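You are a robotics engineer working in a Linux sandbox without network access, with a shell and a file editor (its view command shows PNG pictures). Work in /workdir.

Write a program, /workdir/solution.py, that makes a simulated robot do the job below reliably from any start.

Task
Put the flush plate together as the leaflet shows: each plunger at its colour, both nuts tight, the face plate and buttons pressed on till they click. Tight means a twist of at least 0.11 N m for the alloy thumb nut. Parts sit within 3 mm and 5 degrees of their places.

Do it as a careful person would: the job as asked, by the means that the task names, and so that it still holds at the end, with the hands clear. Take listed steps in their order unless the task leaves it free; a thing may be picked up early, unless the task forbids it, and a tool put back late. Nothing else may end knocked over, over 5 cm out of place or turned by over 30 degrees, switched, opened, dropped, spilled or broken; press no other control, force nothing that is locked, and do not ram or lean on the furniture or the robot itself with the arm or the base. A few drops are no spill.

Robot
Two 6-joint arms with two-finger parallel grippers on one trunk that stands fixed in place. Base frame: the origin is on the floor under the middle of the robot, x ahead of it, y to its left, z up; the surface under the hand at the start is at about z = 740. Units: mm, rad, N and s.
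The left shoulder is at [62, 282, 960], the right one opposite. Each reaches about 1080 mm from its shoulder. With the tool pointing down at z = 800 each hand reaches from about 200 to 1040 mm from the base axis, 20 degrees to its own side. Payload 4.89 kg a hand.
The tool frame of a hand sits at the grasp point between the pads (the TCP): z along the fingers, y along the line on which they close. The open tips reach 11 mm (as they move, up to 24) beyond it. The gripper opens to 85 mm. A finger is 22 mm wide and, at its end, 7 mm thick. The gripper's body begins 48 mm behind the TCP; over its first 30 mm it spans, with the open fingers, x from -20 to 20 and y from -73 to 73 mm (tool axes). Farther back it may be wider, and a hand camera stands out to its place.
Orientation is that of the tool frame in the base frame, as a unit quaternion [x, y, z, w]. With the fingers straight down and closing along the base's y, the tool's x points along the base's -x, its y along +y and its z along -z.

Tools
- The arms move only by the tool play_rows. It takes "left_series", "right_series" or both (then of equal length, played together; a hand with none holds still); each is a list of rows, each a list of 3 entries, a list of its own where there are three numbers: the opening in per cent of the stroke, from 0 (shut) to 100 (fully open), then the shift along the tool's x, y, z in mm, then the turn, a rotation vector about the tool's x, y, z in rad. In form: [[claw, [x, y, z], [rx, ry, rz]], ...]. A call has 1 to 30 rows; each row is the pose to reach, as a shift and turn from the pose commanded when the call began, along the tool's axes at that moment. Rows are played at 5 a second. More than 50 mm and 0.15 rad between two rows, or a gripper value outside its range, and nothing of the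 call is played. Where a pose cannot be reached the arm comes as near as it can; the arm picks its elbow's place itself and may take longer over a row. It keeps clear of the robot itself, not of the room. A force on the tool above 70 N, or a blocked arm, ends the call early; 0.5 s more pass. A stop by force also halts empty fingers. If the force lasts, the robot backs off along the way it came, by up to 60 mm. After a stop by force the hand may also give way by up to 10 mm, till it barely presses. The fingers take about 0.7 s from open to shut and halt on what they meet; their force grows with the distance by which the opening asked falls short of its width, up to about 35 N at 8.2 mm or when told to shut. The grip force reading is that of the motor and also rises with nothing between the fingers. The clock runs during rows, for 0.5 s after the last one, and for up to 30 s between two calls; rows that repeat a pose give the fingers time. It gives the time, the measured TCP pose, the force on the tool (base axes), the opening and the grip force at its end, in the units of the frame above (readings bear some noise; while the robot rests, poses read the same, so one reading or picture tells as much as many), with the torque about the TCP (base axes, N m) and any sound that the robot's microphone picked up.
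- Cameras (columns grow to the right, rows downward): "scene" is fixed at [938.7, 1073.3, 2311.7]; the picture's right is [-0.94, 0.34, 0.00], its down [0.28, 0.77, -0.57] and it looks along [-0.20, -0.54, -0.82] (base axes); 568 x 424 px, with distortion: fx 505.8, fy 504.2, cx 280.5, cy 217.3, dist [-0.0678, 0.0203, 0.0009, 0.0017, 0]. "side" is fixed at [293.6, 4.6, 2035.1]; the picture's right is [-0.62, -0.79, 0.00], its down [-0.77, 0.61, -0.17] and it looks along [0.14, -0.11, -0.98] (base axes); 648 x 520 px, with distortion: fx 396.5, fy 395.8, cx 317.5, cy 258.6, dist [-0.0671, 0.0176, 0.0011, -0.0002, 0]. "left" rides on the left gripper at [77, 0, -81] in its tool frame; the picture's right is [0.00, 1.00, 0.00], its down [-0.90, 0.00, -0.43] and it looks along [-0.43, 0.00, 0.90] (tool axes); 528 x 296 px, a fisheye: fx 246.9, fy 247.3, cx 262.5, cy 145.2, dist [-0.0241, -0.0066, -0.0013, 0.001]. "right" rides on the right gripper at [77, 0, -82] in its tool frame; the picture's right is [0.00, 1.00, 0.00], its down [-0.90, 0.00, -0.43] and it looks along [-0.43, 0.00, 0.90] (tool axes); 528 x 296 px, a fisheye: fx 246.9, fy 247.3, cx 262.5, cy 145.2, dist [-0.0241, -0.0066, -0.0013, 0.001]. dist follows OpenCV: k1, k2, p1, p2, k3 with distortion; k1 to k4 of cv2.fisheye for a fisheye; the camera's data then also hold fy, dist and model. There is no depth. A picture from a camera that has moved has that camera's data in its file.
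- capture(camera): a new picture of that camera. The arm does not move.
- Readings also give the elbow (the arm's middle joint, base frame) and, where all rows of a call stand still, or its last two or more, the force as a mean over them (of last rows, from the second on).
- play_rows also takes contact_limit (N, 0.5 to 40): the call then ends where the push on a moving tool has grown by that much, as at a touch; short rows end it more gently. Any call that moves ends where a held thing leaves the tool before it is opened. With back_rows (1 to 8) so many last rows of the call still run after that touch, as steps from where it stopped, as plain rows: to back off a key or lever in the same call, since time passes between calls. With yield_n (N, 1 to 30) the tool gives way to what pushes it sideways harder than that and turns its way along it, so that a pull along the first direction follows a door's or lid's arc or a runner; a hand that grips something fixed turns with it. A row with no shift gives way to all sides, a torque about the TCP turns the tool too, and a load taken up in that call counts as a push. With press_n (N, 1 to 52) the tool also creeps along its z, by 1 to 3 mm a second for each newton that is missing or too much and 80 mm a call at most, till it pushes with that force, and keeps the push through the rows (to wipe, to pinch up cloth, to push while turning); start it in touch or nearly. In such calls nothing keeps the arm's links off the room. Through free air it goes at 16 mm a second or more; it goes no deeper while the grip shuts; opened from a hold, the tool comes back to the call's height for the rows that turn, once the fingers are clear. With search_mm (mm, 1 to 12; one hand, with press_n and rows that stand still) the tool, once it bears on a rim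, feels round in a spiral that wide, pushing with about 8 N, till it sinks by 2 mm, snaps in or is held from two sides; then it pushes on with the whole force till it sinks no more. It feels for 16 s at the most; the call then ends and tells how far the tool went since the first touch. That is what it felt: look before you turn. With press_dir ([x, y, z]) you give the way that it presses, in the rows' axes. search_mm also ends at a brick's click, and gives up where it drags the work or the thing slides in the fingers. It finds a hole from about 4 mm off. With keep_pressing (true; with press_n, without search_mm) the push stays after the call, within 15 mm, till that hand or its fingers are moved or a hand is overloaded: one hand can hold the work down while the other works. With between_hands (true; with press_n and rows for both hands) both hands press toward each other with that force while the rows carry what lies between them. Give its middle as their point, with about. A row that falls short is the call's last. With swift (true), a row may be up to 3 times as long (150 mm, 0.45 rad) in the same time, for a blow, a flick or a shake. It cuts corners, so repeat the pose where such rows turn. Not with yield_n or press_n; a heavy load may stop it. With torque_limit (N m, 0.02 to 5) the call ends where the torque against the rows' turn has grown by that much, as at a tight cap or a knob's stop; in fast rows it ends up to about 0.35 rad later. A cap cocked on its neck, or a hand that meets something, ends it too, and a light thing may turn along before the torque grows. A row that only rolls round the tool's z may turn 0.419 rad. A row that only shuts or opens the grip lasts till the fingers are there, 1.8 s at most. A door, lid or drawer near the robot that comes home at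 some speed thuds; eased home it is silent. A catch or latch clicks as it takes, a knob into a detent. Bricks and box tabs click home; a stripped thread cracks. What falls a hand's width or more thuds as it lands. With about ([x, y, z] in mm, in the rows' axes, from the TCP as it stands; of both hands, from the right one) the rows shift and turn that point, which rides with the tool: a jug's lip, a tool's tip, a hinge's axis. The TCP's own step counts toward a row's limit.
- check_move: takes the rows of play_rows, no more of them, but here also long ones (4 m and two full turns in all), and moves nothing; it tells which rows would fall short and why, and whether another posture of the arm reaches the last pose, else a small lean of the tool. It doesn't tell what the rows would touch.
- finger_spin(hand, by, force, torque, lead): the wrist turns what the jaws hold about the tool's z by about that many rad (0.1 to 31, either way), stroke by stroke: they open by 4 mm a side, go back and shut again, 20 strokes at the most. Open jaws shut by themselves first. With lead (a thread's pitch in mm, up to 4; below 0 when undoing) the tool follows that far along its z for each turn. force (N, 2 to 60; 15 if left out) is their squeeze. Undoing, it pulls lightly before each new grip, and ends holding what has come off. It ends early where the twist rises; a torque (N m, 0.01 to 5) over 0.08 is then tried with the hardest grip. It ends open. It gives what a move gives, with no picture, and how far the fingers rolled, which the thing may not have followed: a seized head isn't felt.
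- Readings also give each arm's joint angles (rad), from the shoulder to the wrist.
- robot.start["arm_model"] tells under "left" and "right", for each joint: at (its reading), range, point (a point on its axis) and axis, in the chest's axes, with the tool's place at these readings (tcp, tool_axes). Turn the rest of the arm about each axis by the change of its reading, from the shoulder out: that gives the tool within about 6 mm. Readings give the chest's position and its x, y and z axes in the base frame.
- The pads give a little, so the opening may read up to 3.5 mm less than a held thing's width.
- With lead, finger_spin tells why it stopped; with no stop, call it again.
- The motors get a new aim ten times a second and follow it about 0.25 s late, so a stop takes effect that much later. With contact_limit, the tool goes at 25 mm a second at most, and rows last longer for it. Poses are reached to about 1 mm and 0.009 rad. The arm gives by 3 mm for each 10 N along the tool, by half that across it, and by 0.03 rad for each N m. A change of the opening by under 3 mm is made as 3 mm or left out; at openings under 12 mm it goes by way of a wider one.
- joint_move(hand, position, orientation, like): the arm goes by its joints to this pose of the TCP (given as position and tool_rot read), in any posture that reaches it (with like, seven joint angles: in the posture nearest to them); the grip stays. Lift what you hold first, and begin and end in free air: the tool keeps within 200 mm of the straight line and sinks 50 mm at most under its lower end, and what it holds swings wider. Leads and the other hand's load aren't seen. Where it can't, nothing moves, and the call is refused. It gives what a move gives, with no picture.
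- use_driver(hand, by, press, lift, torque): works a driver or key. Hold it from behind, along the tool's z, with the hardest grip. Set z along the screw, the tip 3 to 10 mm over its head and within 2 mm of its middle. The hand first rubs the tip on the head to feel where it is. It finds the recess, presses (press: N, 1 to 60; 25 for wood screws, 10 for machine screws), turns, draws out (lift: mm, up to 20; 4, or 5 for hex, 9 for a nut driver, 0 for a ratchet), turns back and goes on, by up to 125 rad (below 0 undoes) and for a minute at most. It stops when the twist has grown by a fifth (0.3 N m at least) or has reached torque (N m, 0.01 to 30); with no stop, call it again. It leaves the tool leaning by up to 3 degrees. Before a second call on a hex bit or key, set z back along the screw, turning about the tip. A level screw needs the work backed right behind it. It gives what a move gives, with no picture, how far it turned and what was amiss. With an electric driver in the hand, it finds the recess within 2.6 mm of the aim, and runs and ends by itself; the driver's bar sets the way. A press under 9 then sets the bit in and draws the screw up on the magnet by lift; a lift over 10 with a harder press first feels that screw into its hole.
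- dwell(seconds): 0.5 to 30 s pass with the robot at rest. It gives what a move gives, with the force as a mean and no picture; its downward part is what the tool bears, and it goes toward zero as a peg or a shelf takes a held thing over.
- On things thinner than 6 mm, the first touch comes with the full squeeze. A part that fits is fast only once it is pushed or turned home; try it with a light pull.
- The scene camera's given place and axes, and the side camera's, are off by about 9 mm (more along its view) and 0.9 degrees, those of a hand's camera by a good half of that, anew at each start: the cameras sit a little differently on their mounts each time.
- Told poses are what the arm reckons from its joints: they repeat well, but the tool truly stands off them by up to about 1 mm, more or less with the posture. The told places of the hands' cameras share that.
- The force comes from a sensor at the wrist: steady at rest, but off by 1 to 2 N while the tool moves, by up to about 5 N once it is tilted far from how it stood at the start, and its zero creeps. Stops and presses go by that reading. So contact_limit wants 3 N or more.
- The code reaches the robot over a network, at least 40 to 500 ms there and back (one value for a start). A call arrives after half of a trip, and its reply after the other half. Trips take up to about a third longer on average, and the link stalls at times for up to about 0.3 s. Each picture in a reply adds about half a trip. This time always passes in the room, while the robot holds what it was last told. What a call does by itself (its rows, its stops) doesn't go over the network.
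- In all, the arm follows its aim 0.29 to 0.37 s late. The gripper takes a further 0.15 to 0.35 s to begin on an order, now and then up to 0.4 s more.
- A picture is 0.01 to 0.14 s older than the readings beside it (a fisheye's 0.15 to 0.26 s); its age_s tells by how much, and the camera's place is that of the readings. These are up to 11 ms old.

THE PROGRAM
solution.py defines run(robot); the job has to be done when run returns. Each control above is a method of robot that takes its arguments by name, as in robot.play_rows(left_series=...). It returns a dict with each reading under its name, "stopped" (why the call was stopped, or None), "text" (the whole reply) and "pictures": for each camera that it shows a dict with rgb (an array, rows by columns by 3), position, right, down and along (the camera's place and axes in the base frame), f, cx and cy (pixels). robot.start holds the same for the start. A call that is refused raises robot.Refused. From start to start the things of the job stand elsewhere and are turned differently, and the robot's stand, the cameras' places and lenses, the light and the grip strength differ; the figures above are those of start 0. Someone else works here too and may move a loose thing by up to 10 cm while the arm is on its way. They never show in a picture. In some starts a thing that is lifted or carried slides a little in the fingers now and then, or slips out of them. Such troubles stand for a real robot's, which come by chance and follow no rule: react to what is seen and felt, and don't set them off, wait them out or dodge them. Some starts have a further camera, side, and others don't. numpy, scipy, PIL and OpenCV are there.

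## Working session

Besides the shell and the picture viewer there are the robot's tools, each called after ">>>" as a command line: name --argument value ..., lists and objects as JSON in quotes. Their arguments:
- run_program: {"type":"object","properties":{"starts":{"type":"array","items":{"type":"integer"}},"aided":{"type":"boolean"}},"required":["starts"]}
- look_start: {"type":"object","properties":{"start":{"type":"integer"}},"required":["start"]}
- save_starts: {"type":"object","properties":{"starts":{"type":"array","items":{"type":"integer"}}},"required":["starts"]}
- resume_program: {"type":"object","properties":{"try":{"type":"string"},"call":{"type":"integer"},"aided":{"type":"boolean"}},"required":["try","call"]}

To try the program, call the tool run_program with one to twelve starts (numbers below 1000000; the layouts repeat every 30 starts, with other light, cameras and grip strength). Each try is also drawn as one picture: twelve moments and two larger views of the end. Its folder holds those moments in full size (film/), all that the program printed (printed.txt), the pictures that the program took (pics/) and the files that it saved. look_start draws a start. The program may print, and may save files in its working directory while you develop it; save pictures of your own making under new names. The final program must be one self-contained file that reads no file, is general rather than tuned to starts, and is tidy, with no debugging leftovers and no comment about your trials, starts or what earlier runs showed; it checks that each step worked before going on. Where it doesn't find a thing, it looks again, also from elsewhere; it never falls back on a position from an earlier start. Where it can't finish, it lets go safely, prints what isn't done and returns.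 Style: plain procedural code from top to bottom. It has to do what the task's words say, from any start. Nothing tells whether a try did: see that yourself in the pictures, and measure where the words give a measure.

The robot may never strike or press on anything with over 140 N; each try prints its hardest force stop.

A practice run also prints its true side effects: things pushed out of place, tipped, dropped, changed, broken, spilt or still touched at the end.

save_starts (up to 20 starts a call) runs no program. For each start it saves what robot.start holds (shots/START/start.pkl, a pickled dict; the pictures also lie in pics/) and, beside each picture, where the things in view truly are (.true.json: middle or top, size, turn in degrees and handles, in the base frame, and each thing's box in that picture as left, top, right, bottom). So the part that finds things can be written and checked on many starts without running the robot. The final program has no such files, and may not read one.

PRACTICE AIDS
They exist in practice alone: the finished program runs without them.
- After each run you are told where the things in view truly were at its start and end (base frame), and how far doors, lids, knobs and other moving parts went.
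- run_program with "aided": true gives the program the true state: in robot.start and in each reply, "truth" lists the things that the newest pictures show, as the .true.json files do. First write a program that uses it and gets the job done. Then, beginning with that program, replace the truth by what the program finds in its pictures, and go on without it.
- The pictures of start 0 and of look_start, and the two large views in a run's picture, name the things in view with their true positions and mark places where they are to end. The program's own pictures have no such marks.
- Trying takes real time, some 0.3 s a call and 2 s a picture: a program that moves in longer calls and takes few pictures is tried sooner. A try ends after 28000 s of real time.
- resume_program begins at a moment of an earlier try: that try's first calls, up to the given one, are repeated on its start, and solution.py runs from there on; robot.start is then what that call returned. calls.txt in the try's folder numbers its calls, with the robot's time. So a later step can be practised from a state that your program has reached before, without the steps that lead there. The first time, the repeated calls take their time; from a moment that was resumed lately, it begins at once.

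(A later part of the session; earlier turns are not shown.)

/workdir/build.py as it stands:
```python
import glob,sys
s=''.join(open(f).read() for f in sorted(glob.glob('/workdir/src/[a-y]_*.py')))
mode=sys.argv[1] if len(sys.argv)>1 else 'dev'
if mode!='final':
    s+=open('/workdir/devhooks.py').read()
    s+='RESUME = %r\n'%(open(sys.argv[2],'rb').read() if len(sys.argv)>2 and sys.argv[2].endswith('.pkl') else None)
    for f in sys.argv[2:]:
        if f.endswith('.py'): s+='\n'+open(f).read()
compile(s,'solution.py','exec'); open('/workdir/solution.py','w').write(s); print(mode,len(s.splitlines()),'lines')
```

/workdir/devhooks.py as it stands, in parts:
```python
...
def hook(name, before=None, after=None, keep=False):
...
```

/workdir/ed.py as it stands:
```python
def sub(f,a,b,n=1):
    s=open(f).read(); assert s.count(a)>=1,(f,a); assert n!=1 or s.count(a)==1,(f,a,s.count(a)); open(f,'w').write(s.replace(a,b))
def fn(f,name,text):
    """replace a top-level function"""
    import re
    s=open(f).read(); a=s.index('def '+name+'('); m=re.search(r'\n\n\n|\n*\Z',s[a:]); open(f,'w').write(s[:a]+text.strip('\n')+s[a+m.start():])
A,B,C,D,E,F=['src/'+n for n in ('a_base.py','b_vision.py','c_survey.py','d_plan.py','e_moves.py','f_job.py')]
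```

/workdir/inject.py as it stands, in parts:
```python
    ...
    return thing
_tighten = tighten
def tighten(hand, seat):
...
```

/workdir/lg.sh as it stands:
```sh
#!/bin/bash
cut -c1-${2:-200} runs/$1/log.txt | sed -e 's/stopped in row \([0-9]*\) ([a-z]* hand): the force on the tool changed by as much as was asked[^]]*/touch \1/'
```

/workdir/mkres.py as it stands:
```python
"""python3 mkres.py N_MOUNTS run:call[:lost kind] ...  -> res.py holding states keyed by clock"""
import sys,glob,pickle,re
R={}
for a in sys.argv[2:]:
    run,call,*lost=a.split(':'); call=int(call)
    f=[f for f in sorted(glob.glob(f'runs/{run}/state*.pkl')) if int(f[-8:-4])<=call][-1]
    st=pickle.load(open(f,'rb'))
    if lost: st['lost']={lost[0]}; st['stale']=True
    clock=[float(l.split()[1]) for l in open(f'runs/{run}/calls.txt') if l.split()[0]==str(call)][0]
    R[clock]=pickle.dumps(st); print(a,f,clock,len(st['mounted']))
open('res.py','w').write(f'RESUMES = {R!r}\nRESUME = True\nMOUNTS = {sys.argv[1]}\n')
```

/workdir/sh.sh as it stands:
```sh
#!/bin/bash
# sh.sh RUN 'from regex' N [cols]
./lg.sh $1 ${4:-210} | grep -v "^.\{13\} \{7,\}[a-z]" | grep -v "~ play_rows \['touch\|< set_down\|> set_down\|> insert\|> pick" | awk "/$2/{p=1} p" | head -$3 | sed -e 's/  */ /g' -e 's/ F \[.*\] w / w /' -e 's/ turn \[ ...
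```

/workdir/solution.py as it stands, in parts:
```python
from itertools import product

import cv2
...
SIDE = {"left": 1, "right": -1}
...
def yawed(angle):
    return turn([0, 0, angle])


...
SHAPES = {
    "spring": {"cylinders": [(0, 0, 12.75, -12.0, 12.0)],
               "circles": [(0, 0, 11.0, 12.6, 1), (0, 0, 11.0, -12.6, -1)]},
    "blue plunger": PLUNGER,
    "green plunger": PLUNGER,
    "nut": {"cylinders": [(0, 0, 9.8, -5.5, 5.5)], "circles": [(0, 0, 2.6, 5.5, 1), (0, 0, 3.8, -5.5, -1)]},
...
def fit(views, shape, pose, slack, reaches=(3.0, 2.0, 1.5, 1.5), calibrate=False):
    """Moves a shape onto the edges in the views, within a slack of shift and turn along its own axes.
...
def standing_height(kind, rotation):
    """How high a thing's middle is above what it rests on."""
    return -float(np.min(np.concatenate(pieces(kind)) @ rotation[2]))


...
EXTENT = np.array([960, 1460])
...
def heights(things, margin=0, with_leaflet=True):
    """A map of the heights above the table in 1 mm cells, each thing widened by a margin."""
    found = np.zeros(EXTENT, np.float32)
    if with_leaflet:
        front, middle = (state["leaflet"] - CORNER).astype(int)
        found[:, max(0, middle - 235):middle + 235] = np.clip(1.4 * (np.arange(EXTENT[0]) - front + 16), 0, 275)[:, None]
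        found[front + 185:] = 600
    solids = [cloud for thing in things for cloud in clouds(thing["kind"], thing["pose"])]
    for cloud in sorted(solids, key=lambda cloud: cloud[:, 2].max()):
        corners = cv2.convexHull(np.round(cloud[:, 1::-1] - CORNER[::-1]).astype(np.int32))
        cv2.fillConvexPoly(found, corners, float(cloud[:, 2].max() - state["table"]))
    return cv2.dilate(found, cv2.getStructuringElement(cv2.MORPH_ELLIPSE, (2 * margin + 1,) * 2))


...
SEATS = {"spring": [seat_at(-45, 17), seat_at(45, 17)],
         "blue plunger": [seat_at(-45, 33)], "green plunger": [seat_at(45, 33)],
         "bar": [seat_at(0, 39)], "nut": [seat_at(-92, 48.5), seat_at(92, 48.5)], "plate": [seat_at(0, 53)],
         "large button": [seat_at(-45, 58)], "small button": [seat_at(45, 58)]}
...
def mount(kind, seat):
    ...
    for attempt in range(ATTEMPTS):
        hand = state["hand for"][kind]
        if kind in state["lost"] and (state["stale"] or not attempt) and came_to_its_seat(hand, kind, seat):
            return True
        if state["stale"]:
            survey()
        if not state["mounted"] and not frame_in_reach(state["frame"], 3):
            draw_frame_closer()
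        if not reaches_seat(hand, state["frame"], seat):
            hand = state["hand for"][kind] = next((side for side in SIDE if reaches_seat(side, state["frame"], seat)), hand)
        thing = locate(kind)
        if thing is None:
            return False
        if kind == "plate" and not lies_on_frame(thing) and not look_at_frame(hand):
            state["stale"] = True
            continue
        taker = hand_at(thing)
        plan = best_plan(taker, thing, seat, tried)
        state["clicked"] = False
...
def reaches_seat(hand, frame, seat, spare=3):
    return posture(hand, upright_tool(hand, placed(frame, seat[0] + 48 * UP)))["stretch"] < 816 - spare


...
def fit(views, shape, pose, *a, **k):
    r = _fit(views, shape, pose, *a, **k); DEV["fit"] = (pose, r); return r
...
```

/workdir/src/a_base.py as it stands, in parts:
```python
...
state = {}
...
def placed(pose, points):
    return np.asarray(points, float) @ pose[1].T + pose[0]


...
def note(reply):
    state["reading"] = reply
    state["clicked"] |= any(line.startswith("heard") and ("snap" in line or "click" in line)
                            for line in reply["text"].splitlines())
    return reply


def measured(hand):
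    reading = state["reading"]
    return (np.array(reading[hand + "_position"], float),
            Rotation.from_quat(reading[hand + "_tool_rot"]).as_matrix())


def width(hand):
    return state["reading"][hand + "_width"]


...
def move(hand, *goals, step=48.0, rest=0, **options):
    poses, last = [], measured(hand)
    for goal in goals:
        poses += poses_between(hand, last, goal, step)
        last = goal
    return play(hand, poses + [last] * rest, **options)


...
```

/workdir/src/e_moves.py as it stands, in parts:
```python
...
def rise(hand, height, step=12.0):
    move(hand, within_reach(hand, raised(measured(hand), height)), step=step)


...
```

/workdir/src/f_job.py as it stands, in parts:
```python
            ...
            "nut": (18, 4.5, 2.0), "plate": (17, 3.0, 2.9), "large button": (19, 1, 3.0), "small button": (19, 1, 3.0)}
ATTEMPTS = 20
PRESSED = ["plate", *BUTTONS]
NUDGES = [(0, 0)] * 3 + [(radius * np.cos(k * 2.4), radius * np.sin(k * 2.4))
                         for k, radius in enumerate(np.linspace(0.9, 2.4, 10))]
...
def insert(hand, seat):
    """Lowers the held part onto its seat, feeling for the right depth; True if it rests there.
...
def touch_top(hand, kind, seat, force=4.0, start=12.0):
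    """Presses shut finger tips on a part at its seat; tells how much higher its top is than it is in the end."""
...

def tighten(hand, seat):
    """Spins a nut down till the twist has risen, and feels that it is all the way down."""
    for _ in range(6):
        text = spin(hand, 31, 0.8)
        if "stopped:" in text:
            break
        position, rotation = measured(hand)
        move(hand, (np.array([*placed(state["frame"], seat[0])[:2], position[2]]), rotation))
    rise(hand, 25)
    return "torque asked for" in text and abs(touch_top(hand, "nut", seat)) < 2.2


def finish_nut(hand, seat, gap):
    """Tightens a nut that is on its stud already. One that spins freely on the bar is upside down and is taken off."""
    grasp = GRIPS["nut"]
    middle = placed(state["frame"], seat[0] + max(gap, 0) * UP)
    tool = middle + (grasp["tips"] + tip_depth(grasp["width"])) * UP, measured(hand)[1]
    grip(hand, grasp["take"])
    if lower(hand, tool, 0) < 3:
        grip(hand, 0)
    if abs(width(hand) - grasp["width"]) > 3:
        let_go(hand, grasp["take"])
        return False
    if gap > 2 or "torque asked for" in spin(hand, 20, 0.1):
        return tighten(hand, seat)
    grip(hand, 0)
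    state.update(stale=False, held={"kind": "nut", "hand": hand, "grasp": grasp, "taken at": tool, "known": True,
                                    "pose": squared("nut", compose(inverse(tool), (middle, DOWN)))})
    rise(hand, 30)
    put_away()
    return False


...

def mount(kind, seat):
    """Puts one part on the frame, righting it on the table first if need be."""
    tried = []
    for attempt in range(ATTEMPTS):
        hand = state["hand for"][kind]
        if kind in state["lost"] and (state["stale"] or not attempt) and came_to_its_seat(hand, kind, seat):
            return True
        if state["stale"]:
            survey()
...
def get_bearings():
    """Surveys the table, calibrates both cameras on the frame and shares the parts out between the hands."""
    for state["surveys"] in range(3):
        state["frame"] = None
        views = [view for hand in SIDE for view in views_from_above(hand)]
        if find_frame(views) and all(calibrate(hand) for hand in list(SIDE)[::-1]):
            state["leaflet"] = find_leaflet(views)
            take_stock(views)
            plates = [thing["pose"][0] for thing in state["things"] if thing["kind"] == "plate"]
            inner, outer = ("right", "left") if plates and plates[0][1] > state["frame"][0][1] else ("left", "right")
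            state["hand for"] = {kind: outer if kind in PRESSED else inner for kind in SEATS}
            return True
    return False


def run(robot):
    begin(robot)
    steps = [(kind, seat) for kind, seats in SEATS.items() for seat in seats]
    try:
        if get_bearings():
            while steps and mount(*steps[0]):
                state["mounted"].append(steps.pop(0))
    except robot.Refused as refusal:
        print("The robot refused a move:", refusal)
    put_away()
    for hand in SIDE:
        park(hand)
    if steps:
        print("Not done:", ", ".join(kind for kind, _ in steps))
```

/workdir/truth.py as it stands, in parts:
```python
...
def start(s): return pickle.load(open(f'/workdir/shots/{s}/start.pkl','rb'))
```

```bash
cd /workdir && cat src/b_vision.py; cat devhooks.py
```

```text
def eye(view, mount=None):
    offset, twist = mount or state["mount"][view["hand"]]
    return view["tool"][0] + view["told"] @ offset, view["told"] @ twist


def pixels(view, points, mount=None):
    position, axes = eye(view, mount)
    local = (points - position) @ axes
    radius = np.hypot(local[..., 0], local[..., 1]) + 1e-9
    angle = np.minimum(np.arctan2(radius, local[..., 2]), 1.6)
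    bent = angle * np.polyval([*view["dist"][::-1], 1.0], angle * angle)
    return view["middle"] + view["focal"] * local[..., :2] * (bent / radius)[..., None]


def sampled(image, places):
    places = places.astype(np.float32)
    return cv2.remap(image, places[..., 0], places[..., 1], cv2.INTER_LINEAR)


def block(x, y, z, spacing):
    return np.array(np.meshgrid(*[np.linspace(a, b, 2 + int(abs(b - a) / spacing)) for a, b in (x, y, z)])
                    ).reshape(3, -1).T


def finger_pieces(opening):
    """Pads and links of both fingers as convex clouds of points in the tool frame."""
    inner, tip = opening / 2, tip_depth(opening)
    sections = [(11, (inner, tip), (inner + 7.5, tip), (inner, tip - 38), (inner + 8, tip - 38), 2.5),
                (7.5, (inner + 6, tip - 5), (inner + 13.5, tip - 6), (inner + 6, tip - 40), (inner + 14, tip - 40), 5),
                (20, (inner + 1, tip - 38), (inner + 28, tip - 43), (6, -78), (72, -70), 7)]
    pieces = []
    for half, a, b, c, d, spacing in sections:
        x, s, t = block((-half, half), (0, 22), (0, 38), spacing).T / np.array([[1], [22], [38]])
        y, z = np.array([a, b, c, d]).T @ [(1 - s) * (1 - t), s * (1 - t), (1 - s) * t, s * t]
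        pieces += [np.c_[x, y, z], np.c_[x, -y, z]]
    return pieces


def without(view, clouds, margin=2):
    """The view with the convex clouds of points blanked out."""
    hidden = np.zeros(view["clear"].shape, np.uint8)
    for cloud in clouds:
        cv2.fillConvexPoly(hidden, cv2.convexHull(np.round(pixels(view, cloud)).astype(np.int32)), 1)
    hidden = cv2.dilate(hidden, np.ones((2 * margin + 1,) * 2, np.uint8))
    return {**view, "clear": view["clear"] * (1 - hidden)}


def past_fingers(view, margin=2):
    return without(view, [placed(view["tool"], piece) for piece in finger_pieces(view["opening"])], margin)


def prepared(view):
    """Adds to a view which pixels lie within the lens's circle, and the colour of the wood in it."""
    image = view["image"]
    lines, columns = np.indices(image.shape[:2])
    lit = cv2.blur(image.max(axis=2), (3, 3)) > 9
    lit |= np.hypot(columns - view["middle"][0], lines - view["middle"][1]) < view["focal"][0]
    clear = cv2.erode(lit.astype(np.uint8), np.ones((7, 7), np.uint8), borderValue=0)
    warmth = (image[..., 0] - image[..., 2]) / (image[..., 0] + image[..., 2] + 20)
    wood = np.median(image[warmth >= min(0.11, np.percentile(warmth, 90))], axis=0)
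    return {**view, "clear": clear, "wood": np.maximum(wood, 20)}


# ---------------------------------------------------------------- shapes
# A shape is given about its middle. Cylinders: x, y, radius, bottom, top. Boxes: half length, half width,
# bottom, top. Circles (holes and dots): x, y, radius, z, and whether they face up or down.

POSTS = [(x, y, 5.9, 4.0, 54.5) for x in (-100, 100) for y in (-62, 62)]
STUDS = [(x, 0, radius, 4.0, top) for x in (-92, 92) for radius, top in ((8.0, 35.0), (2.5, 53.5))]
SLEEVES = [(x, 0, 9.7, 4.0, 22.0) for x in (-45, 45)]
DOTS = {"blue": (-45, -52, 8.0, 5.0, 1), "green": (45, -52, 8.0, 5.0, 1)}
PLUNGER = {"cylinders": [(0, 0, 6.0, -23.0, -1.6), (0, 0, 15.0, -1.6, 1.0), (0, 0, 6.9, 1.0, 22.5)]}
SHAPES = {
    "spring": {"cylinders": [(0, 0, 12.75, -12.0, 12.0)],
               "circles": [(0, 0, 11.0, 12.6, 1), (0, 0, 11.0, -12.6, -1)]},
    "blue plunger": PLUNGER,
    "green plunger": PLUNGER,
    "nut": {"cylinders": [(0, 0, 9.8, -5.5, 5.5)], "circles": [(0, 0, 2.6, 5.5, 1), (0, 0, 3.8, -5.5, -1)]},
    "large button": {"cylinders": [(0, 0, 28.7, -9.5, 9.1)]},
    "small button": {"cylinders": [(0, 0, 20.7, -9.5, 9.1)]},
    "holder": {"cylinders": [(0, 0, 14.0, -10.0, 10.0)], "circles": [(0, 0, 6.7, 10.0, 1)]},
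    "bar": {"boxes": [(104.0, 16.0, -3.7, 3.8)],
            "circles": [(x, 0, r, 3.8, 1) for x, r in ((-92, 2.9), (-45, 7.6), (45, 7.6), (92, 2.9))]},
    "plate": {"boxes": [(122.0, 82.5, 1.5, 6.0)], "circles": [(-45, 0, 29.5, 6.0, 1), (45, 0, 21.5, 6.0, 1)]},
    "board": {"boxes": [(132.0, 147.0, 8.9, 9.0)]},
    "frame": {"boxes": [(116.0, 76.9, 0.0, 16.0)], "cylinders": POSTS + SLEEVES,
              "circles": [*DOTS.values(), (-45, 0, 6.5, 22.0, 1), (45, 0, 6.5, 22.0, 1)]},
}


def ring(x, y, radius, z):
    count = int(np.clip(3.5 * radius, 16, 56))
    angle = (np.arange(count) + 0.5) * 2 * np.pi / count
    out = np.c_[np.cos(angle), np.sin(angle), np.zeros(count)]
    return radius * out + [x, y, z], out[:, [1, 0, 2]] * [-1, 1, 0], out


def stroke(a, b, spacing):
    count = max(1, int(length(b - a) / spacing))
    return a + np.outer((np.arange(count) + 0.5) / count, b - a), np.tile(unit(b - a), (count, 1))


def outline(shape, viewpoint):
    """Points and directions of the edges that are seen from a viewpoint, all in the shape's frame."""
    edges = []
    for x, y, radius, bottom, top in shape.get("cylinders", []):
        for z, facing in ((top, 1), (bottom, -1)):
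            points, along, out = ring(x, y, radius, z)
            seen = (np.sum((viewpoint - points) * out, axis=1) > 0) | (facing * (viewpoint[2] - z) > 0)
            edges.append((points[seen], along[seen]))
        away = viewpoint[:2] - [x, y]
        if length(away) > 1.5 * radius:
            for angle in np.arctan2(away[1], away[0]) + np.arccos(radius / length(away)) * np.array([-1, 1]):
                foot = np.array([x + radius * np.cos(angle), y + radius * np.sin(angle), bottom])
                edges.append(stroke(foot, foot + (top - bottom) * UP, 2.5))
    for x, y, radius, z, facing in shape.get("circles", []):
        if facing * unit(viewpoint - [x, y, z])[2] > 0.25:
            edges.append(ring(x, y, radius, z)[:2])
    for half_x, half_y, bottom, top in shape.get("boxes", []):
        corners = np.array([[1, -1, 0], [1, 1, 0], [-1, 1, 0], [-1, -1, 0]]) * [half_x, half_y, 0]
        for a, b in zip(corners, np.roll(corners, -1, axis=0)):
            edges.append(stroke(a + top * UP, b + top * UP, 5.0))
            if unit(viewpoint - a) @ unit(a + b) > 0 and top - bottom > 1:
                edges.append(stroke(a + bottom * UP, b + bottom * UP, 5.0))
    points, along = (np.concatenate(part) for part in zip(*edges))
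    sight = viewpoint - points
    seen = np.ones(len(points), bool)
    for x, y, radius, bottom, top in shape.get("cylinders", []):
        ends = np.sort((np.array([[bottom + 0.2], [top - 0.2]]) - points[:, 2]) / (sight[:, 2] + 1e-9), axis=0)
        offset = points[:, :2] - [x, y]
        nearest = -np.sum(offset * sight[:, :2], axis=1) / (np.sum(sight[:, :2] ** 2, axis=1) + 1e-9)
        nearest = np.clip(nearest, np.maximum(ends[0], 0), np.maximum(ends[1], 0))
        seen &= (ends[1] < 0) | (np.linalg.norm(offset + nearest[:, None] * sight[:, :2], axis=1) > radius - 0.3)
    return points[seen], along[seen]


def drums(cylinders):
    return [np.concatenate([ring(x, y, radius, z)[0] for z in ends]) for x, y, radius, *ends in cylinders]


def hoops(circles, bottom):
    """The walls of holes, in short pieces."""
    rims = [np.stack([ring(x, y, radius, z)[0] for z in (bottom, top)], axis=1) for x, y, radius, top, _ in circles]
    return [np.roll(rim, -k, axis=0)[:5].reshape(-1, 3) for rim in rims for k in range(0, len(rim), 4)]


def walls(half_x, half_y, *ends):
    return [wall for side in (-1, 1) for wall in (
        block((-half_x, half_x), (side * (half_y - 3), side * half_y), ends, 20),
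        block((side * (half_x - 3), side * half_x), (-half_y, half_y), ends, 20))]


def pieces(kind):
    """The room that a thing takes up, as convex clouds of points in its own frame."""
    if kind == "frame":
        return [block((-116, 116), (-77, 77), (0, 4), 20)] + walls(116, 77, 0, 16) + drums(POSTS + STUDS + SLEEVES)
    boxes = {"bar": (104, 16, -4, 4), "plate": (122, 82.5, -6, 6), "board": (135, 150, 0, 9)}
    if kind in boxes:
        half_x, half_y, *ends = boxes[kind]
        return [block((-half_x, half_x), (-half_y, half_y), ends, 10)]
    return drums(SHAPES[kind]["cylinders"])


def clouds(kind, pose):
    return [placed(pose, piece) for piece in pieces(kind)]


# ---------------------------------------------------------------- fitting shapes to pictures

def drawn(view, shape, pose):
    """A shape's edge points in its own frame and in the picture, with their normals there."""
    points, along = outline(shape, placed(inverse(pose), eye(view)[0]))
    places = pixels(view, placed(pose, points))
    along = pixels(view, placed(pose, points + 0.1 * along)) - places
    along /= np.linalg.norm(along, axis=1, keepdims=True) + 1e-12
    return points, places, along[:, ::-1] * [1, -1]


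def edges_near(view, shape, pose, reach):
    """Looks for an edge within reach (pixels) across each point of the outline."""
    points, places, normals = drawn(view, shape, pose)
    seen = sampled(view["clear"], places[None])[0] > 0
    points, places, normals = points[seen], places[seen], normals[seen]
    if not seen.any():
        return points, places, normals, np.zeros(0), np.zeros(0)
    steps = np.arange(-reach - 1.25, reach + 1.3, 0.25)
    lines = places[:, None] + steps[:, None] * normals[:, None]
    along = normals[:, None, ::-1] * [1, -1]
    profile = sum(sampled(view["image"], lines + k * along) for k in (-0.8, 0, 0.8)) / 3
    slope = np.linalg.norm(profile[:, 6:] - profile[:, :-6], axis=2)
    steps = steps[5:-5]
    before, here, after = slope[:, :-4], slope[:, 2:-2], slope[:, 4:]
    peaks = here * ((here >= slope[:, 1:-3]) & (here >= slope[:, 3:-1]))
    best = np.arange(len(points)), np.argmax(peaks * (1 - 0.5 * (steps / reach) ** 2), axis=1)
    bend = np.minimum(before[best] - 2 * here[best] + after[best], -1e-3)
    offset = steps[best[1]] + np.clip(0.25 * (before[best] - after[best]) / bend, -0.25, 0.25)
    contrast = peaks[best] / (np.linalg.norm(profile, axis=2).mean(axis=1) + 100)
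    return points, places + offset[:, None] * normals, normals, contrast ** 2 / (contrast ** 2 + 0.06 ** 2), offset


def support(views, shape, pose):
    """The share of the visible outline that lies on edges."""
    found = [edges_near(view, shape, pose, 2.0)[3:] for view in views]
    strength, offset = (np.concatenate(part) for part in zip(*found))
    return float(np.sum(strength * np.exp(-offset ** 2 / 1.5)) / (len(offset) + 5))


def fit(views, shape, pose, slack, reaches=(3.0, 2.0, 1.5, 1.5), calibrate=False):
    """Moves a shape onto the edges in the views, within a slack of shift and turn along its own axes.

    With calibrate, the place of the camera on its hand is adjusted together with it."""
    hand = views[0]["hand"]
    mount = state["mount"][hand]
    scale = np.array([*slack, *([8.0] * 3 + [0.02] * 3 if calibrate else [0.0] * 6)])
    free = np.flatnonzero(scale)
    change = np.zeros(12)

    def changed(values):
        d = values * scale
        camera = (mount[0] + d[6:9], mount[1] @ turn(d[9:])) if calibrate else None
        return compose(pose, (d[:3], turn(d[3:6]))), camera

    def misses(values):
        there, camera = changed(values)
        return np.concatenate([np.sum((pixels(view, placed(there, points), camera) - places) * normals, axis=1)
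                               for view, (points, places, normals, _, _) in zip(views, found)])

    for reach in reaches:
        found = [edges_near(view, shape, changed(change)[0], reach) for view in views]
        strength = np.concatenate([edges[3] for edges in found])
        miss = misses(change)
        slopes = np.array([misses(change + 1e-3 * np.eye(12)[k]) - miss for k in free]).T / 1e-3
        step = np.zeros(len(free))
        for _ in range(5):
            weights = strength / (1 + ((miss + slopes @ step) / (0.35 * reach)) ** 2)
            step = -np.linalg.solve(slopes.T * weights @ slopes + np.eye(len(free)),
                                    slopes.T @ (weights * miss) + change[free])
        change[free] += step
        state["mount"][hand] = changed(change)[1] or mount
    return changed(change)[0]


def with_edges(view, blur):
    """Adds to a view, for eight directions, how surely an edge runs across that direction at each pixel."""
    image = cv2.GaussianBlur(view["image"], (0, 0), 0.6)
    level = np.linalg.norm(image, axis=2) + 100
    dx, dy = (cv2.Sobel(image, cv2.CV_32F, *order, scale=1 / 8) for order in ((1, 0), (0, 1)))
    slopes = [np.linalg.norm(np.cos(a) * dx + np.sin(a) * dy, axis=2) / level for a in np.arange(8) * np.pi / 8]
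    maps = []
    for k in range(8):
        excess = np.maximum(slopes[k] - 1.3 * slopes[k - 4], 0) ** 2
        sure = np.where(view["clear"] > 0, excess / (excess + 0.03 ** 2), 0.15).astype(np.float32)
        maps.append(cv2.GaussianBlur(sure, (0, 0), blur))
    return {**view, "edges": np.array(maps)}


def directions(spacing, most_tilt):
    """Straight up and rings of tilted directions about it."""
    found = []
    for tilt in np.arange(0, most_tilt + 1e-6, spacing):
        count = max(1, int(round(2 * np.pi * np.sin(tilt) / spacing)))
        found += [yawed(2 * np.pi * k / count) @ [np.sin(tilt), 0, np.cos(tilt)] for k in range(count)]
    return found


def best_shift(views, shape, pose, shifts):
    """The shift of the pose that lays its outline best on edges, and how well."""
    total = np.zeros(len(shifts))
    for view in views:
        sure = view["edges"]
        _, places, normals = drawn(view, shape, pose)
        every = 1 + len(places) // 70
        places, normals = places[::every], normals[::every]
        moved = pixels(view, pose[0] + shifts) - pixels(view, pose[0])
        column, line = (np.clip(places[:, k] + moved[:, k, None] + 0.5, 0, sure.shape[2 - k] - 1).astype(int)
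                        for k in range(2))
        heading = np.round(np.arctan2(normals[:, 1], normals[:, 0]) * 8 / np.pi).astype(int) % 8
        total += sure[heading, line, column].mean(axis=1)
    return total.max() / len(views), (pose[0] + shifts[total.argmax()], pose[1])


def standing_height(kind, rotation):
    """How high a thing's middle is above what it rests on."""
    return -float(np.min(np.concatenate(pieces(kind)) @ rotation[2]))


def tilt(pose):
    return angle_between(pose[1][:, 2], UP)


def levelled(pose):
    return pose[0], swing(pose[1][:, 2], UP) @ pose[1]


# ================================================================ development logging
import pickle, sys, time, traceback, copy
np.set_printoptions(precision=1, suppress=True, linewidth=200)
DEV = {"truth": [], "n": 0, "depth": 0, "log": None, "calls": 0, "notes": []}
def LOG(*a):
    DEV["log"].write(f"{state['reading']['clock']:7.1f} c{DEV['calls']:<4}" + "  " * DEV["depth"] + " ".join(str(x) for x in a) + "\n"); DEV["log"].flush()
def kind_of(name):
    for k, n in (('spring','spring'),('blue','blue plunger'),('green','green plunger'),('nut','nut'),('large','large button'),('small','small button'),('bar','bar'),('face','plate'),('board','board'),('frame','frame')):
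        if k in name: return n
def near_truth(kind, p):
    T = [t for t in DEV["truth"] if kind_of(t["name"]) == kind]
    if not T: return ""
    t = min(T, key=lambda t: length(p - t["centre"]))
    return f"[est-true {np.round(p - t['centre'], 1)} tilt {t['tilt']} yaw {t['yaw']:.0f}]"
def P(pose):
    return f"{np.round(pose[0],1)} tilt {np.degrees(tilt(pose)):.1f} yaw {np.degrees(np.arctan2(pose[1][1,0],pose[1][0,0])):.1f}"
def TH(t): return f"{t['kind']} {P(t['pose'])} { {k: round(v, 2) for k, v in t['likeness'].items()} } {near_truth(t['kind'], t['pose'][0])}"
class Spy:
    def __init__(s, r): s.r = r; s.start = r.start; s.Refused = r.Refused
    def __getattr__(s, name):
        def call(**kw):
            reply = getattr(s.r, name)(**kw); DEV["calls"] += 1
            if reply.get("truth"): DEV["truth"] = reply["truth"]
            extra = [l for l in reply["text"].split("\n") if not l.startswith(("left_", "right_", "chest", "clock", "left joints", "right joints", "taken"))]
            if extra: LOG("~", name, [e[:110] for e in extra], {k: v for k, v in kw.items() if "series" not in k})
            return reply
        return call
def hook(name, before=None, after=None, keep=False):
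    f = globals()[name]
    def g(*a, **k):
        if keep:
            pickle.dump({x: y for x, y in state.items() if x not in ("robot", "reading")}, open(f"state{DEV['calls']:04d}.pkl", "wb"))
        m = before(*a, **k) if before else None
        if before: LOG(">", name, m); DEV["depth"] += 1
        t0 = time.process_time()
        try: r = f(*a, **k)
        finally:
            if before: DEV["depth"] -= 1
        if after:
            m = after(r, *a, **k)
            if m is not None: LOG("<", name, m, f"cpu {time.process_time() - t0:.0f}" if time.process_time() - t0 > 5 else "")
        return r
    globals()[name] = g
_look = look
def look(hand):
    v = _look(hand); DEV["n"] += 1
    who = sys._getframe(1).f_code.co_name
    DEV["view"] = f"v{DEV['calls']:04d}_{who}.pkl"
    pickle.dump({"view": {**{k: x for k, x in v.items() if k not in ("clear", "image")}, "png": cv2.imencode(".jpg", v["image"].astype(np.uint8), [1, 98, cv2.IMWRITE_JPEG_SAMPLING_FACTOR, cv2.IMWRITE_JPEG_SAMPLING_FACTOR_444])[1]},
                 "truth": DEV["truth"], "state": {k: state.get(k) for k in ("mount", "frame", "held", "mounted", "things", "leaflet")}}, open(DEV["view"], "wb"))
    return v
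_support = support
def support(*a):
    DEV["support"] = _support(*a); return DEV["support"]
_fit = fit
def fit(views, shape, pose, *a, **k):
    r = _fit(views, shape, pose, *a, **k); DEV["fit"] = (pose, r); return r
def FIT():
    d = compose(inverse(DEV["fit"][0]), DEV["fit"][1])
    return f"support {DEV['support']:.2f} shift {np.round(d[0], 2).tolist()} turn {np.round(np.degrees(turn_vector(d[1])), 2).tolist()}"
def bad(r, name):
    if not r: DEV["notes"].append(name)
    return r
def frame_text():
    f = state["frame"]; return f"{P(f)} {near_truth('frame', f[0] + 27 * UP)}"
def stock(r, *a):
    for t in state["things"]: LOG("    ", TH(t))
    return f"leaflet {state['leaflet']}"
def lowered(r, hand, goal, *a, **k):
    d = compose(inverse(goal), measured(hand))
    return f"gap {r:.1f} off {np.round((measured(hand)[0] - goal[0])[:2], 2).tolist()} turn {np.round(np.degrees(turn_vector(d[1])), 2).tolist()} F {state['reading'][hand + '_ft_force']} w {width(hand)}"
def plan_text(r, *a):
    return f"{len(r)} " + (f"price {r[0]['price']:.2f} lean {np.degrees(np.arcsin(r[0]['tool'][1][2,0])):.0f} end {np.degrees(np.arcsin(r[0]['ending'][2,0])):.0f} width {r[0]['grasp']['width']} take {r[0]['grasp']['take']}" if r else "")
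def held_text(view):
    h = state["held"]; return near_truth(h["kind"], compose(view["tool"], h["pose"])[0])
hook("mount", lambda k, s: (k, s[0]), lambda r, *a: r, keep=True)
hook("calibrate", None, lambda r, h: f"{h} {r} support {DEV['support']:.2f} {frame_text()} mount {np.round(state['mount'][h][0], 1)} {np.round(np.degrees(turn_vector(state['mount'][h][1])), 2).tolist()}")
hook("take_stock", None, stock)
hook("survey", lambda: DEV["notes"].append("survey"), None)
hook("inspect", None, lambda r, t, w: TH(t))
hook("fix_frame", None, lambda r, *a: f"{bad(r, 'fix_frame')} {FIT()} {frame_text()}")
hook("best_plan", None, lambda r, *a: plan_text([r]) + f" direct {r.get('direct')}" if r else f"{bad(r, 'no plan')}")
hook("pick", lambda h, t, p: (h, t["kind"], DEV["calls"]), lambda r, h, t, p: f"{bad(r, 'pick')} w {width(h)} {FIT()}")
hook("lower", None, lowered)
hook("travel", None, lambda r, h, g, *a: None if r else f"FAILED {bad(r, 'travel')} {h} goal {P(g)} at {P(measured(h))}")
hook("seen_in_hand", None, lambda r, v: f"{bad(r is not None, 'slid')} {FIT()} {held_text(v)} {DEV['view']}")
hook("push_plan", None, lambda r, *a: (DEV["notes"].append("push" if r else "NO PUSH"), r and (round(r["price"], 1), r["shift"], P(r["tool"]), r["push"]))[1])
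hook("make_room", lambda *a: "", lambda r, *a: r)
hook("way_out", None, lambda r, t: r if r.any() else None)
hook("finish_nut", lambda h, s, g: g, lambda r, *a: r)
hook("insert", lambda h, s: "", lambda r, *a: bad(r, "insert"))
hook("set_down", lambda *a: DEV["notes"].append("set_down " + state["held"]["kind"]), lambda r, *a: "")
hook("tighten", lambda *a: "", lambda r, *a: bad(r, "tighten"))
hook("press_home", lambda *a: "", lambda r, *a: bad(r, "press"))
hook("came_to_its_seat", lambda *a: "", lambda r, *a: (DEV["notes"].append("SEATED") if r else None, r)[1])
hook("lose", None, lambda r, h, k: (DEV["notes"].append("lost " + k), k)[1])
hook("seen_on_seat", None, lambda r, v, k, s: f"{bad(r, 'NOT SEEN ' + k)} {k} {FIT()}")
hook("search_near", lambda k, p: DEV["notes"].append("SEARCH"), lambda r, *a: TH(state["things"][-1]))
hook("like_underside", None, lambda r, *a: f"{r:.2f}")
hook("draw_frame_closer", lambda: frame_text(), lambda r: frame_text())
_run = run
def run(robot):
    DEV["log"] = open("log.txt", "w")
    try:
        if RESUME:
            saved = pickle.loads(RESUMES[min(RESUMES, key=lambda c: abs(c - robot.start["clock"]))])
            state.update({"lost": {}, **saved}, robot=Spy(robot), reading=robot.start)
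            l = state["leaflet"]
            if len(l) == 3: state["leaflet"] = np.array([l[0] - 4, (l[1] + l[2]) / 2])
            if isinstance(state["lost"], set): state["lost"] = {}
            steps = [(kind, seat) for kind, seats in SEATS.items() for seat in seats][len(state["mounted"]):][:MOUNTS]
            while steps and mount(*steps[0]): state["mounted"].append(steps.pop(0))
            for hand in SIDE: park(hand)
        else:
            _run(Spy(robot))
    except Exception:
        print(traceback.format_exc()[-1500:])
    print("clock", state["reading"]["clock"], "calls", DEV["calls"], "pictures", DEV["n"], "mounted", len(state["mounted"]), ",".join(n for n in DEV["notes"] if n not in ("insert", "survey")).replace("set_down", "sd").replace(" plunger", "").replace(" button", "")[:330])
```

```bash
cd /workdir && rm -rf /tmp/src_018 && cp -r src /tmp/src_018 && cat > /tmp/e1.py <<'EOF'
import sys; sys.path.insert(0,'/workdir')
from ed import *
fn(F,'spin','''
def spin(hand, angle, lead, torque):
    text = note(state["robot"].finger_spin(hand=hand, by=angle, force=20, torque=torque, lead=lead))["text"]
    state["opening"][hand], state["held"] = width(hand), None
    return text
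''')
fn(F,'tighten','''
def tighten(hand, seat):
    """Spins a nut down till the twist has risen, firms it up with two short strokes and feels that it is down."""
    for _ in range(6):
        text = spin(hand, 31, PITCH, SNUG)
        if "stopped:" in text:
            break
        position, rotation = measured(hand)
        move(hand, (np.array([*placed(state["frame"], seat[0])[:2], position[2]]), rotation))
    snug = "torque asked for" in text
    if snug:
        for _ in range(2):
            spin(hand, 0.6, PITCH, FIRM)
    rise(hand, 25)
    return snug and abs(touch_top(hand, "nut", seat)) < 2.2
''')
sub(F,'spin(hand, 20, 0.1):','spin(hand, 20, 0.1, SNUG):')
sub(F,'ATTEMPTS = 20\n','ATTEMPTS = 20\nPITCH, SNUG, FIRM = 0.8, 0.15, 0.22\n')
sub(F,'''    for state["surveys"] in range(3):
        state["frame"] = None
''','''    for count in range(3):
        state.update(surveys=count, frame=None)
''')
EOF
python3 /tmp/e1.py && awk 'length>120{print FILENAME": "FNR": "length": "$0}' src/*.py; cat xr.py; tail -30 runs/*/ -n 0 2>/dev/null; ls runs | tail -8
```

```text
src/c_survey.py: 96: 121:                 pose = fit(views, SHAPES[kind], (position, rotation @ yawed(way)), [6, 6, 4, 0, 0, 0.05], (5, 3, 2, 1.5))
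src/c_survey.py: 154: 121:         found[:, max(0, middle - 235):middle + 235] = np.clip(1.4 * (np.arange(EXTENT[0]) - front + 16), 0, 275)[:, None]
src/d_plan.py: 33: 122:     """Points where the fingers sweep as they take a part, and coarser ones on the rest of the hand; in the tool frame."""
src/d_plan.py: 136: 121:                     gap = standing_height(kind, righting @ attitude) + np.min(np.concatenate(points) @ up) - middles @ up
src/f_job.py: 224: 124:             hand = state["hand for"][kind] = next((side for side in SIDE if reaches_seat(side, state["frame"], seat)), hand)
src/f_job.py: 264: 122:     return all(reaches_seat(hand, frame, seat, spare) for kind, hand in state["hand for"].items() for seat in SEATS[kind])
def run(robot):
    hand, seat = start_x(robot)
    sp(hand, seat, 31, 0.14)
    sp(hand, seat, 0.6, 0.22, lead=0.8)
    sp(hand, seat, 0.6, 0.22, lead=0.8)
    sp(hand, seat, 0.6, 0.4, lead=0.8)
    for t in (0.08, 0.11, 0.14, 0.17, 0.2):
        sp(hand, seat, -0.5, t, lead=-0.8)
018_start226
018_start229
018_start231
018_start232
018_start234
018_start239
019_start139
020_start139
```

```bash
cd /workdir && cat > /tmp/e2.py <<'EOF'
import sys; sys.path.insert(0,'/workdir')
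from ed import *
sub(C,'''                pose = fit(views, SHAPES[kind], (position, rotation @ yawed(way)), [6, 6, 4, 0, 0, 0.05], (5, 3, 2, 1.5))
''','''                start = position, rotation @ yawed(way)
                pose = fit(views, SHAPES[kind], start, [6, 6, 4, 0, 0, 0.05], (5, 3, 2, 1.5))
''')
sub(C,'''        found[:, max(0, middle - 235):middle + 235] = np.clip(1.4 * (np.arange(EXTENT[0]) - front + 16), 0, 275)[:, None]
''','''        slope = np.clip(1.4 * (np.arange(EXTENT[0]) - front + 16), 0, 275)
        found[:, max(0, middle - 235):middle + 235] = slope[:, None]
''')
sub(C,'''    """A map of the heights above the table in 1 mm cells, each thing widened by a margin."""''',
'''    """A map of the heights above the table in 1 mm cells, with the leaflet and the wall, all widened by a margin."""''')
sub(D,'''    """Points where the fingers sweep as they take a part, and coarser ones on the rest of the hand; in the tool frame."""''',
'''    """In the tool frame: points where the fingers sweep as they shut, and coarser ones on the rest of the hand."""''')
sub(D,'''                    gap = standing_height(kind, righting @ attitude) + np.min(np.concatenate(points) @ up) - middles @ up
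''','''                    lowest = np.min(np.concatenate(points) @ up)
                    gap = standing_height(kind, righting @ attitude) + lowest - middles @ up
''')
sub(F,'''        if not reaches_seat(hand, state["frame"], seat):
            hand = state["hand for"][kind] = next((side for side in SIDE if reaches_seat(side, state["frame"], seat)), hand)
''','''        hand = next((side for side in (hand, *SIDE) if reaches_seat(side, state["frame"], seat)), hand)
        state["hand for"][kind] = hand
''')
sub(F,'''    return all(reaches_seat(hand, frame, seat, spare) for kind, hand in state["hand for"].items() for seat in SEATS[kind])''',
'''    return all(reaches_seat(hand, frame, seat, spare)
               for kind, hand in state["hand for"].items() for seat in SEATS[kind])''')
sub(A,'from itertools import product\n','''"""Puts the flush plate together: springs, plungers, bar, nuts, face plate and buttons, in this order.

The hand cameras find the parts by fitting their outlines to the edges in the pictures. Each part is looked at
from near by, righted on the table if it doesn't stand, and lowered onto its seat by touch. Units: mm, rad, N.
"""
from itertools import product
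''')
EOF
python3 /tmp/e2.py && awk 'length>120{print FILENAME": "FNR": "length": "$0}' src/*.py; python3 build.py final && python3 - <<'EOF'
import ast,re
s=open('/workdir/solution.py').read(); t=ast.parse(s)
names=[n.name for n in t.body if isinstance(n,ast.FunctionDef)]+[x.id for n in t.body if isinstance(n,ast.Assign) for tg in n.targets for x in ast.walk(tg) if isinstance(x,ast.Name)]
used={}
for n in ast.walk(t):
    if isinstance(n,ast.Name) and isinstance(n.ctx,ast.Load): used[n.id]=used.get(n.id,0)+1
print('unused',[n for n in names if n not in used])
print('dups',[n for n in set(names) if names.count(n)>1])
import builtins
glob=set(names)|{'np','cv2','ndimage','Rotation','product'}|set(dir(builtins))
for f in t.body:
    if isinstance(f,ast.FunctionDef):
        st={n.id for n in ast.walk(f) if isinstance(n,ast.Name) and isinstance(n.ctx,ast.Store)}|{a.arg for n in ast.walk(f) if isinstance(n,ast.arguments) for a in n.args+n.kwonlyargs+([n.vararg] if n.vararg else [])+([n.kwarg] if n.kwarg else [])}|{n.name for n in ast.walk(f) if isinstance(n,(ast.FunctionDef,ast.ExceptHandler)) and n is not f}
        ld={n.id for n in ast.walk(f) if isinstance(n,ast.Name) and isinstance(n.ctx,ast.Load)}
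        if ld-st-glob: print(f.name,'undefined',ld-st-glob)
        if st-ld-{'_'}: print(f.name,'unused local',st-ld-{'_'})
        if st&set(names): print(f.name,'shadows',st&set(names))
EOF
cat runs/020_start139/log.txt | cut -c1-260 | head -40; cat ev.sh
```

```text
final 1682 lines
unused ['run']
dups []
aiming shadows {'eye'}
eye shadows {'mount'}
pixels shadows {'mount'}
finger_pieces shadows {'pieces'}
without shadows {'clouds'}
edges_near shadows {'peaks'}
fit shadows {'calibrate', 'mount'}
directions shadows {'tilt'}
calibrate shadows {'mount'}
  398.8 c1   ~ finger_spin ['fingers rolled: 4.957', 'strokes: 4', 'stopped: the twist at the wrist rose to the torque asked for'] {'hand': 'left', 'by': 31, 'force': 20, 'torque': 0.14, 'lead': 0.8}
  434.8 c3   ~ finger_spin ['fingers rolled: 0.017', 'strokes: 2', 'stopped: the twist at the wrist rose to the torque asked for'] {'hand': 'left', 'by': 0.6, 'force': 20, 'torque': 0.22, 'lead': 0.8}
  447.1 c5   ~ finger_spin ['fingers rolled: 0.0', 'strokes: 2', 'stopped: the twist at the wrist rose to the torque asked for'] {'hand': 'left', 'by': 0.6, 'force': 20, 'torque': 0.22, 'lead': 0.8}
  459.6 c7   ~ finger_spin ['fingers rolled: 0.593', 'strokes: 1'] {'hand': 'left', 'by': 0.6, 'force': 20, 'torque': 0.4, 'lead': 0.8}
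  467.1 c9   ~ finger_spin ['fingers rolled: 0.0', 'strokes: 2', 'stopped: the twist at the wrist rose to the torque asked for'] {'hand': 'left', 'by': -0.5, 'force': 20, 'torque': 0.08, 'lead': -0.8}
  479.6 c11  ~ finger_spin ['fingers rolled: 0.0', 'strokes: 2', 'stopped: the twist at the wrist rose to the torque asked for'] {'hand': 'left', 'by': -0.5, 'force': 20, 'torque': 0.11, 'lead': -0.8}
  491.9 c13  ~ finger_spin ['fingers rolled: -0.017', 'strokes: 2', 'stopped: the twist at the wrist rose to the torque asked for'] {'hand': 'left', 'by': -0.5, 'force': 20, 'torque': 0.14, 'lead': -0.8}
  504.2 c15  ~ finger_spin ['fingers rolled: -0.017', 'strokes: 2', 'stopped: the twist at the wrist rose to the torque asked for'] {'hand': 'left', 'by': -0.5, 'force': 20, 'torque': 0.17, 'lead': -0.8}
  517.0 c17  ~ finger_spin ['fingers rolled: -0.506', 'strokes: 1'] {'hand': 'left', 'by': -0.5, 'force': 20, 'torque': 0.2, 'lead': -0.8}
#!/bin/bash
# context before each failure event
./lg.sh $1 ${3:-190} | grep -v "~ play_rows \['touch" | grep -v "^.\{13\} \{7,\}[a-z]" | grep -B${2:-4} -A1 -E "pick False|insert False|> survey|seen_in_hand False|tighten False|press_home False" | grep -v "> insert\|> set_down\|< set_down"
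```

```bash
cd /workdir && cat > /tmp/e3.py <<'EOF'
import sys,re; sys.path.insert(0,'/workdir')
from ed import *
def within(f,name,a,b):
    s=open(f).read(); i=s.index('def '+name+'('); m=re.search(r'\n\n\n|\n*\Z',s[i:]); body=s[i:i+m.start()]
    new=re.sub(a,b,body); assert new!=body,(name,a); open(f,'w').write(s[:i]+new+s[i+m.start():])
within(A,'aiming',r'\beye\b','camera')
within(B,'directions',r'(?<![_\w])tilt\b','lean')
within(B,'finger_pieces',r'(?<![_\w])pieces\b','found')
within(B,'edges_near',r'\bpeaks\b','crests')
within(B,'without',r'\bclouds\b(?! of)','solids')
within(B,'fit',r'\bcalibrate\b','with_camera')
sub(F,'def mount(kind, seat):','def install(kind, seat):')
sub(F,'while steps and mount(*steps[0]):','while steps and install(*steps[0]):')
sub(F,'''    except robot.Refused as refusal:
        print("The robot refused a move:", refusal)
''','''    except (robot.Refused, ValueError, cv2.error) as error:
        print("Stopped early:", error)
''')
sub('devhooks.py','hook("mount", ','hook("install", ')
sub('devhooks.py','while steps and mount(*steps[0])','while steps and install(*steps[0])')
sub('devhooks.py','''        try: r = f(*a, **k)
        finally:''','''        try: r = f(*a, **k)
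        except Exception:
            if keep: print(traceback.format_exc()[-1200:])
            raise
        finally:''')
s=open('inject.py').read(); open('inject.py','w').write(s[:s.index('_tighten = tighten')])
EOF
python3 /tmp/e3.py && awk 'length>120{print FILENAME": "FNR": "length": "$0}' src/*.py; diff -r /tmp/src_018 src | grep '^>' ; grep -n "mount" sh.sh lg.sh ev.sh mkres.py; cat t15.py | head -40
```

```text
> """Puts the flush plate together: springs, plungers, bar, nuts, face plate and buttons, in this order.
> 
> The hand cameras find the parts by fitting their outlines to the edges in the pictures. Each part is looked at
> from near by, righted on the table if it doesn't stand, and lowered onto its seat by touch. Units: mm, rad, N.
> """
>     camera = np.array(target, float) - distance * rotation @ [-0.43, 0, 0.90]
>     return within_reach(hand, (camera - rotation @ [77, 0, -81], rotation))
>     found = []
>         found += [np.c_[x, y, z], np.c_[x, -y, z]]
>     return found
> def without(view, solids, margin=2):
>     for cloud in solids:
>     crests = here * ((here >= slope[:, 1:-3]) & (here >= slope[:, 3:-1]))
>     best = np.arange(len(points)), np.argmax(crests * (1 - 0.5 * (steps / reach) ** 2), axis=1)
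>     contrast = crests[best] / (np.linalg.norm(profile, axis=2).mean(axis=1) + 100)
> def fit(views, shape, pose, slack, reaches=(3.0, 2.0, 1.5, 1.5), with_camera=False):
>     With with_camera, the place of the camera on its hand is adjusted together with it."""
>     scale = np.array([*slack, *([8.0] * 3 + [0.02] * 3 if with_camera else [0.0] * 6)])
>         camera = (mount[0] + d[6:9], mount[1] @ turn(d[9:])) if with_camera else None
>     for lean in np.arange(0, most_tilt + 1e-6, spacing):
>         count = max(1, int(round(2 * np.pi * np.sin(lean) / spacing)))
>         found += [yawed(2 * np.pi * k / count) @ [np.sin(lean), 0, np.cos(lean)] for k in range(count)]
>                 start = position, rotation @ yawed(way)
>                 pose = fit(views, SHAPES[kind], start, [6, 6, 4, 0, 0, 0.05], (5, 3, 2, 1.5))
>     """A map of the heights above the table in 1 mm cells, with the leaflet and the wall, all widened by a margin."""
>         slope = np.clip(1.4 * (np.arange(EXTENT[0]) - front + 16), 0, 275)
>         found[:, max(0, middle - 235):middle + 235] = slope[:, None]
>     """In the tool frame: points where the fingers sweep as they shut, and coarser ones on the rest of the hand."""
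>                     lowest = np.min(np.concatenate(points) @ up)
>                     gap = standing_height(kind, righting @ attitude) + lowest - middles @ up
> PITCH, SNUG, FIRM = 0.8, 0.15, 0.22
> def spin(hand, angle, lead, torque):
>     text = note(state["robot"].finger_spin(hand=hand, by=angle, force=20, torque=torque, lead=lead))["text"]
>     """Spins a nut down till the twist has risen, firms it up with two short strokes and feels that it is down."""
>         text = spin(hand, 31, PITCH, SNUG)
>     snug = "torque asked for" in text
>     if snug:
>         for _ in range(2):
>             spin(hand, 0.6, PITCH, FIRM)
>     return snug and abs(touch_top(hand, "nut", seat)) < 2.2
>     if gap > 2 or "torque asked for" in spin(hand, 20, 0.1, SNUG):
> def install(kind, seat):
>         hand = next((side for side in (hand, *SIDE) if reaches_seat(side, state["frame"], seat)), hand)
>         state["hand for"][kind] = hand
>     return all(reaches_seat(hand, frame, seat, spare)
>                for kind, hand in state["hand for"].items() for seat in SEATS[kind])
>     for count in range(3):
>         state.update(surveys=count, frame=None)
>             while steps and install(*steps[0]):
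>     except (robot.Refused, ValueError, cv2.error) as error:
>         print("Stopped early:", error)
mkres.py:10:    R[clock]=pickle.dumps(st); print(a,f,clock,len(st['mounted']))
from lv import *
def truth_things(s,rng):
    T=TR.things(s); out=[]
    for t in T:
        k=kind_of(t['name'])
        if k is None: continue
        if k=='frame': state['frame']=tpose(t,-27); continue
        p=tpose(t)
        if k=='board':
            p=at_height(p,740)
            if 'parts' in t['name']:
                for x in (-75,75): out.append({'kind':'holder','pose':(p[0]+np.array([-20,x,19]),np.eye(3)),'likeness':{}})
        out.append({'kind':k,'pose':p,'likeness':{k:1},'tilt':t['tilt']})
    out=[t for t in out if not(t['kind']=='holder' and any('plunger' in o['kind'] and length((o['pose'][0]-t['pose'][0])[:2])<12 for o in out))]
    state['things']=out
    B=heights([t for t in out if t['kind']=='board'])
    for t in out:
        if t.get('tilt',0)>2 and t['kind'] in ROUND:
            best=[]
            for a in np.arange(36)*np.pi/18:
                R=yawed(a)@turn([0,np.radians(t['tilt']),0]); c=np.concatenate(clouds(t['kind'],(t['pose'][0],R)))
                best.append((abs(room(B,c))+0.01*rng.random(),R))
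            t['pose']=(t['pose'][0],min(best,key=lambda e:e[0])[1])
    f=state['frame'][0]; state['leaflet']=(f[0]+190,f[1]-210,f[1]+210)
    state['hand for']={k:'right' if k in BUTTONS+['plate'] else 'left' for k in SEATS}
sl=lambda R: round(np.degrees(np.arcsin(R[2,0])))
if __name__=='__main__':
  rng=np.random.default_rng(0)
  for s in range(30):
    start_views(s); truth_things(s,rng)
    if not frame_in_reach(state['frame'],3): state['frame']=state['frame'][0]-[75,0,0],state['frame'][1]
    for th in sorted(state['things'],key=lambda t:list(SEATS).index(t['kind']) if t['kind'] in SEATS else 0):
        k=th['kind']
        if k not in GRIPS: continue
        hand=hand_at(th); t0=time.time()
        p=best_plan(hand,th,SEATS[k][0],[]); t1=time.time()
        keep=state['things']=[t for t in state['things'] if t is not th]
        if 'plunger' in k and th['tilt']<20: keep.append({'kind':'holder','pose':raised(th['pose'],-12),'likeness':{}})
        if not p: print(s,k,th['tilt'],'NONE'); continue
        if p.get('direct'):
```

```bash
cd /workdir && cat > /tmp/e4.py <<'EOF'
import sys,re; sys.path.insert(0,'/workdir')
from ed import *
sub(B,'With with_camera, the place of the camera on its hand is adjusted together with it.','If with_camera is set, the place of the camera on its hand is adjusted together with it.')
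sub(F,'PITCH, SNUG, FIRM = 0.8, 0.15, 0.22\n','''PITCH = 0.8
SNUG, FIRM = 0.15, 0.22  # N m: the twist at which a nut is down, and the one that it is left with
''')
EOF
python3 /tmp/e4.py && python3 build.py dev inject.py
```

```text
dev 1841 lines
```

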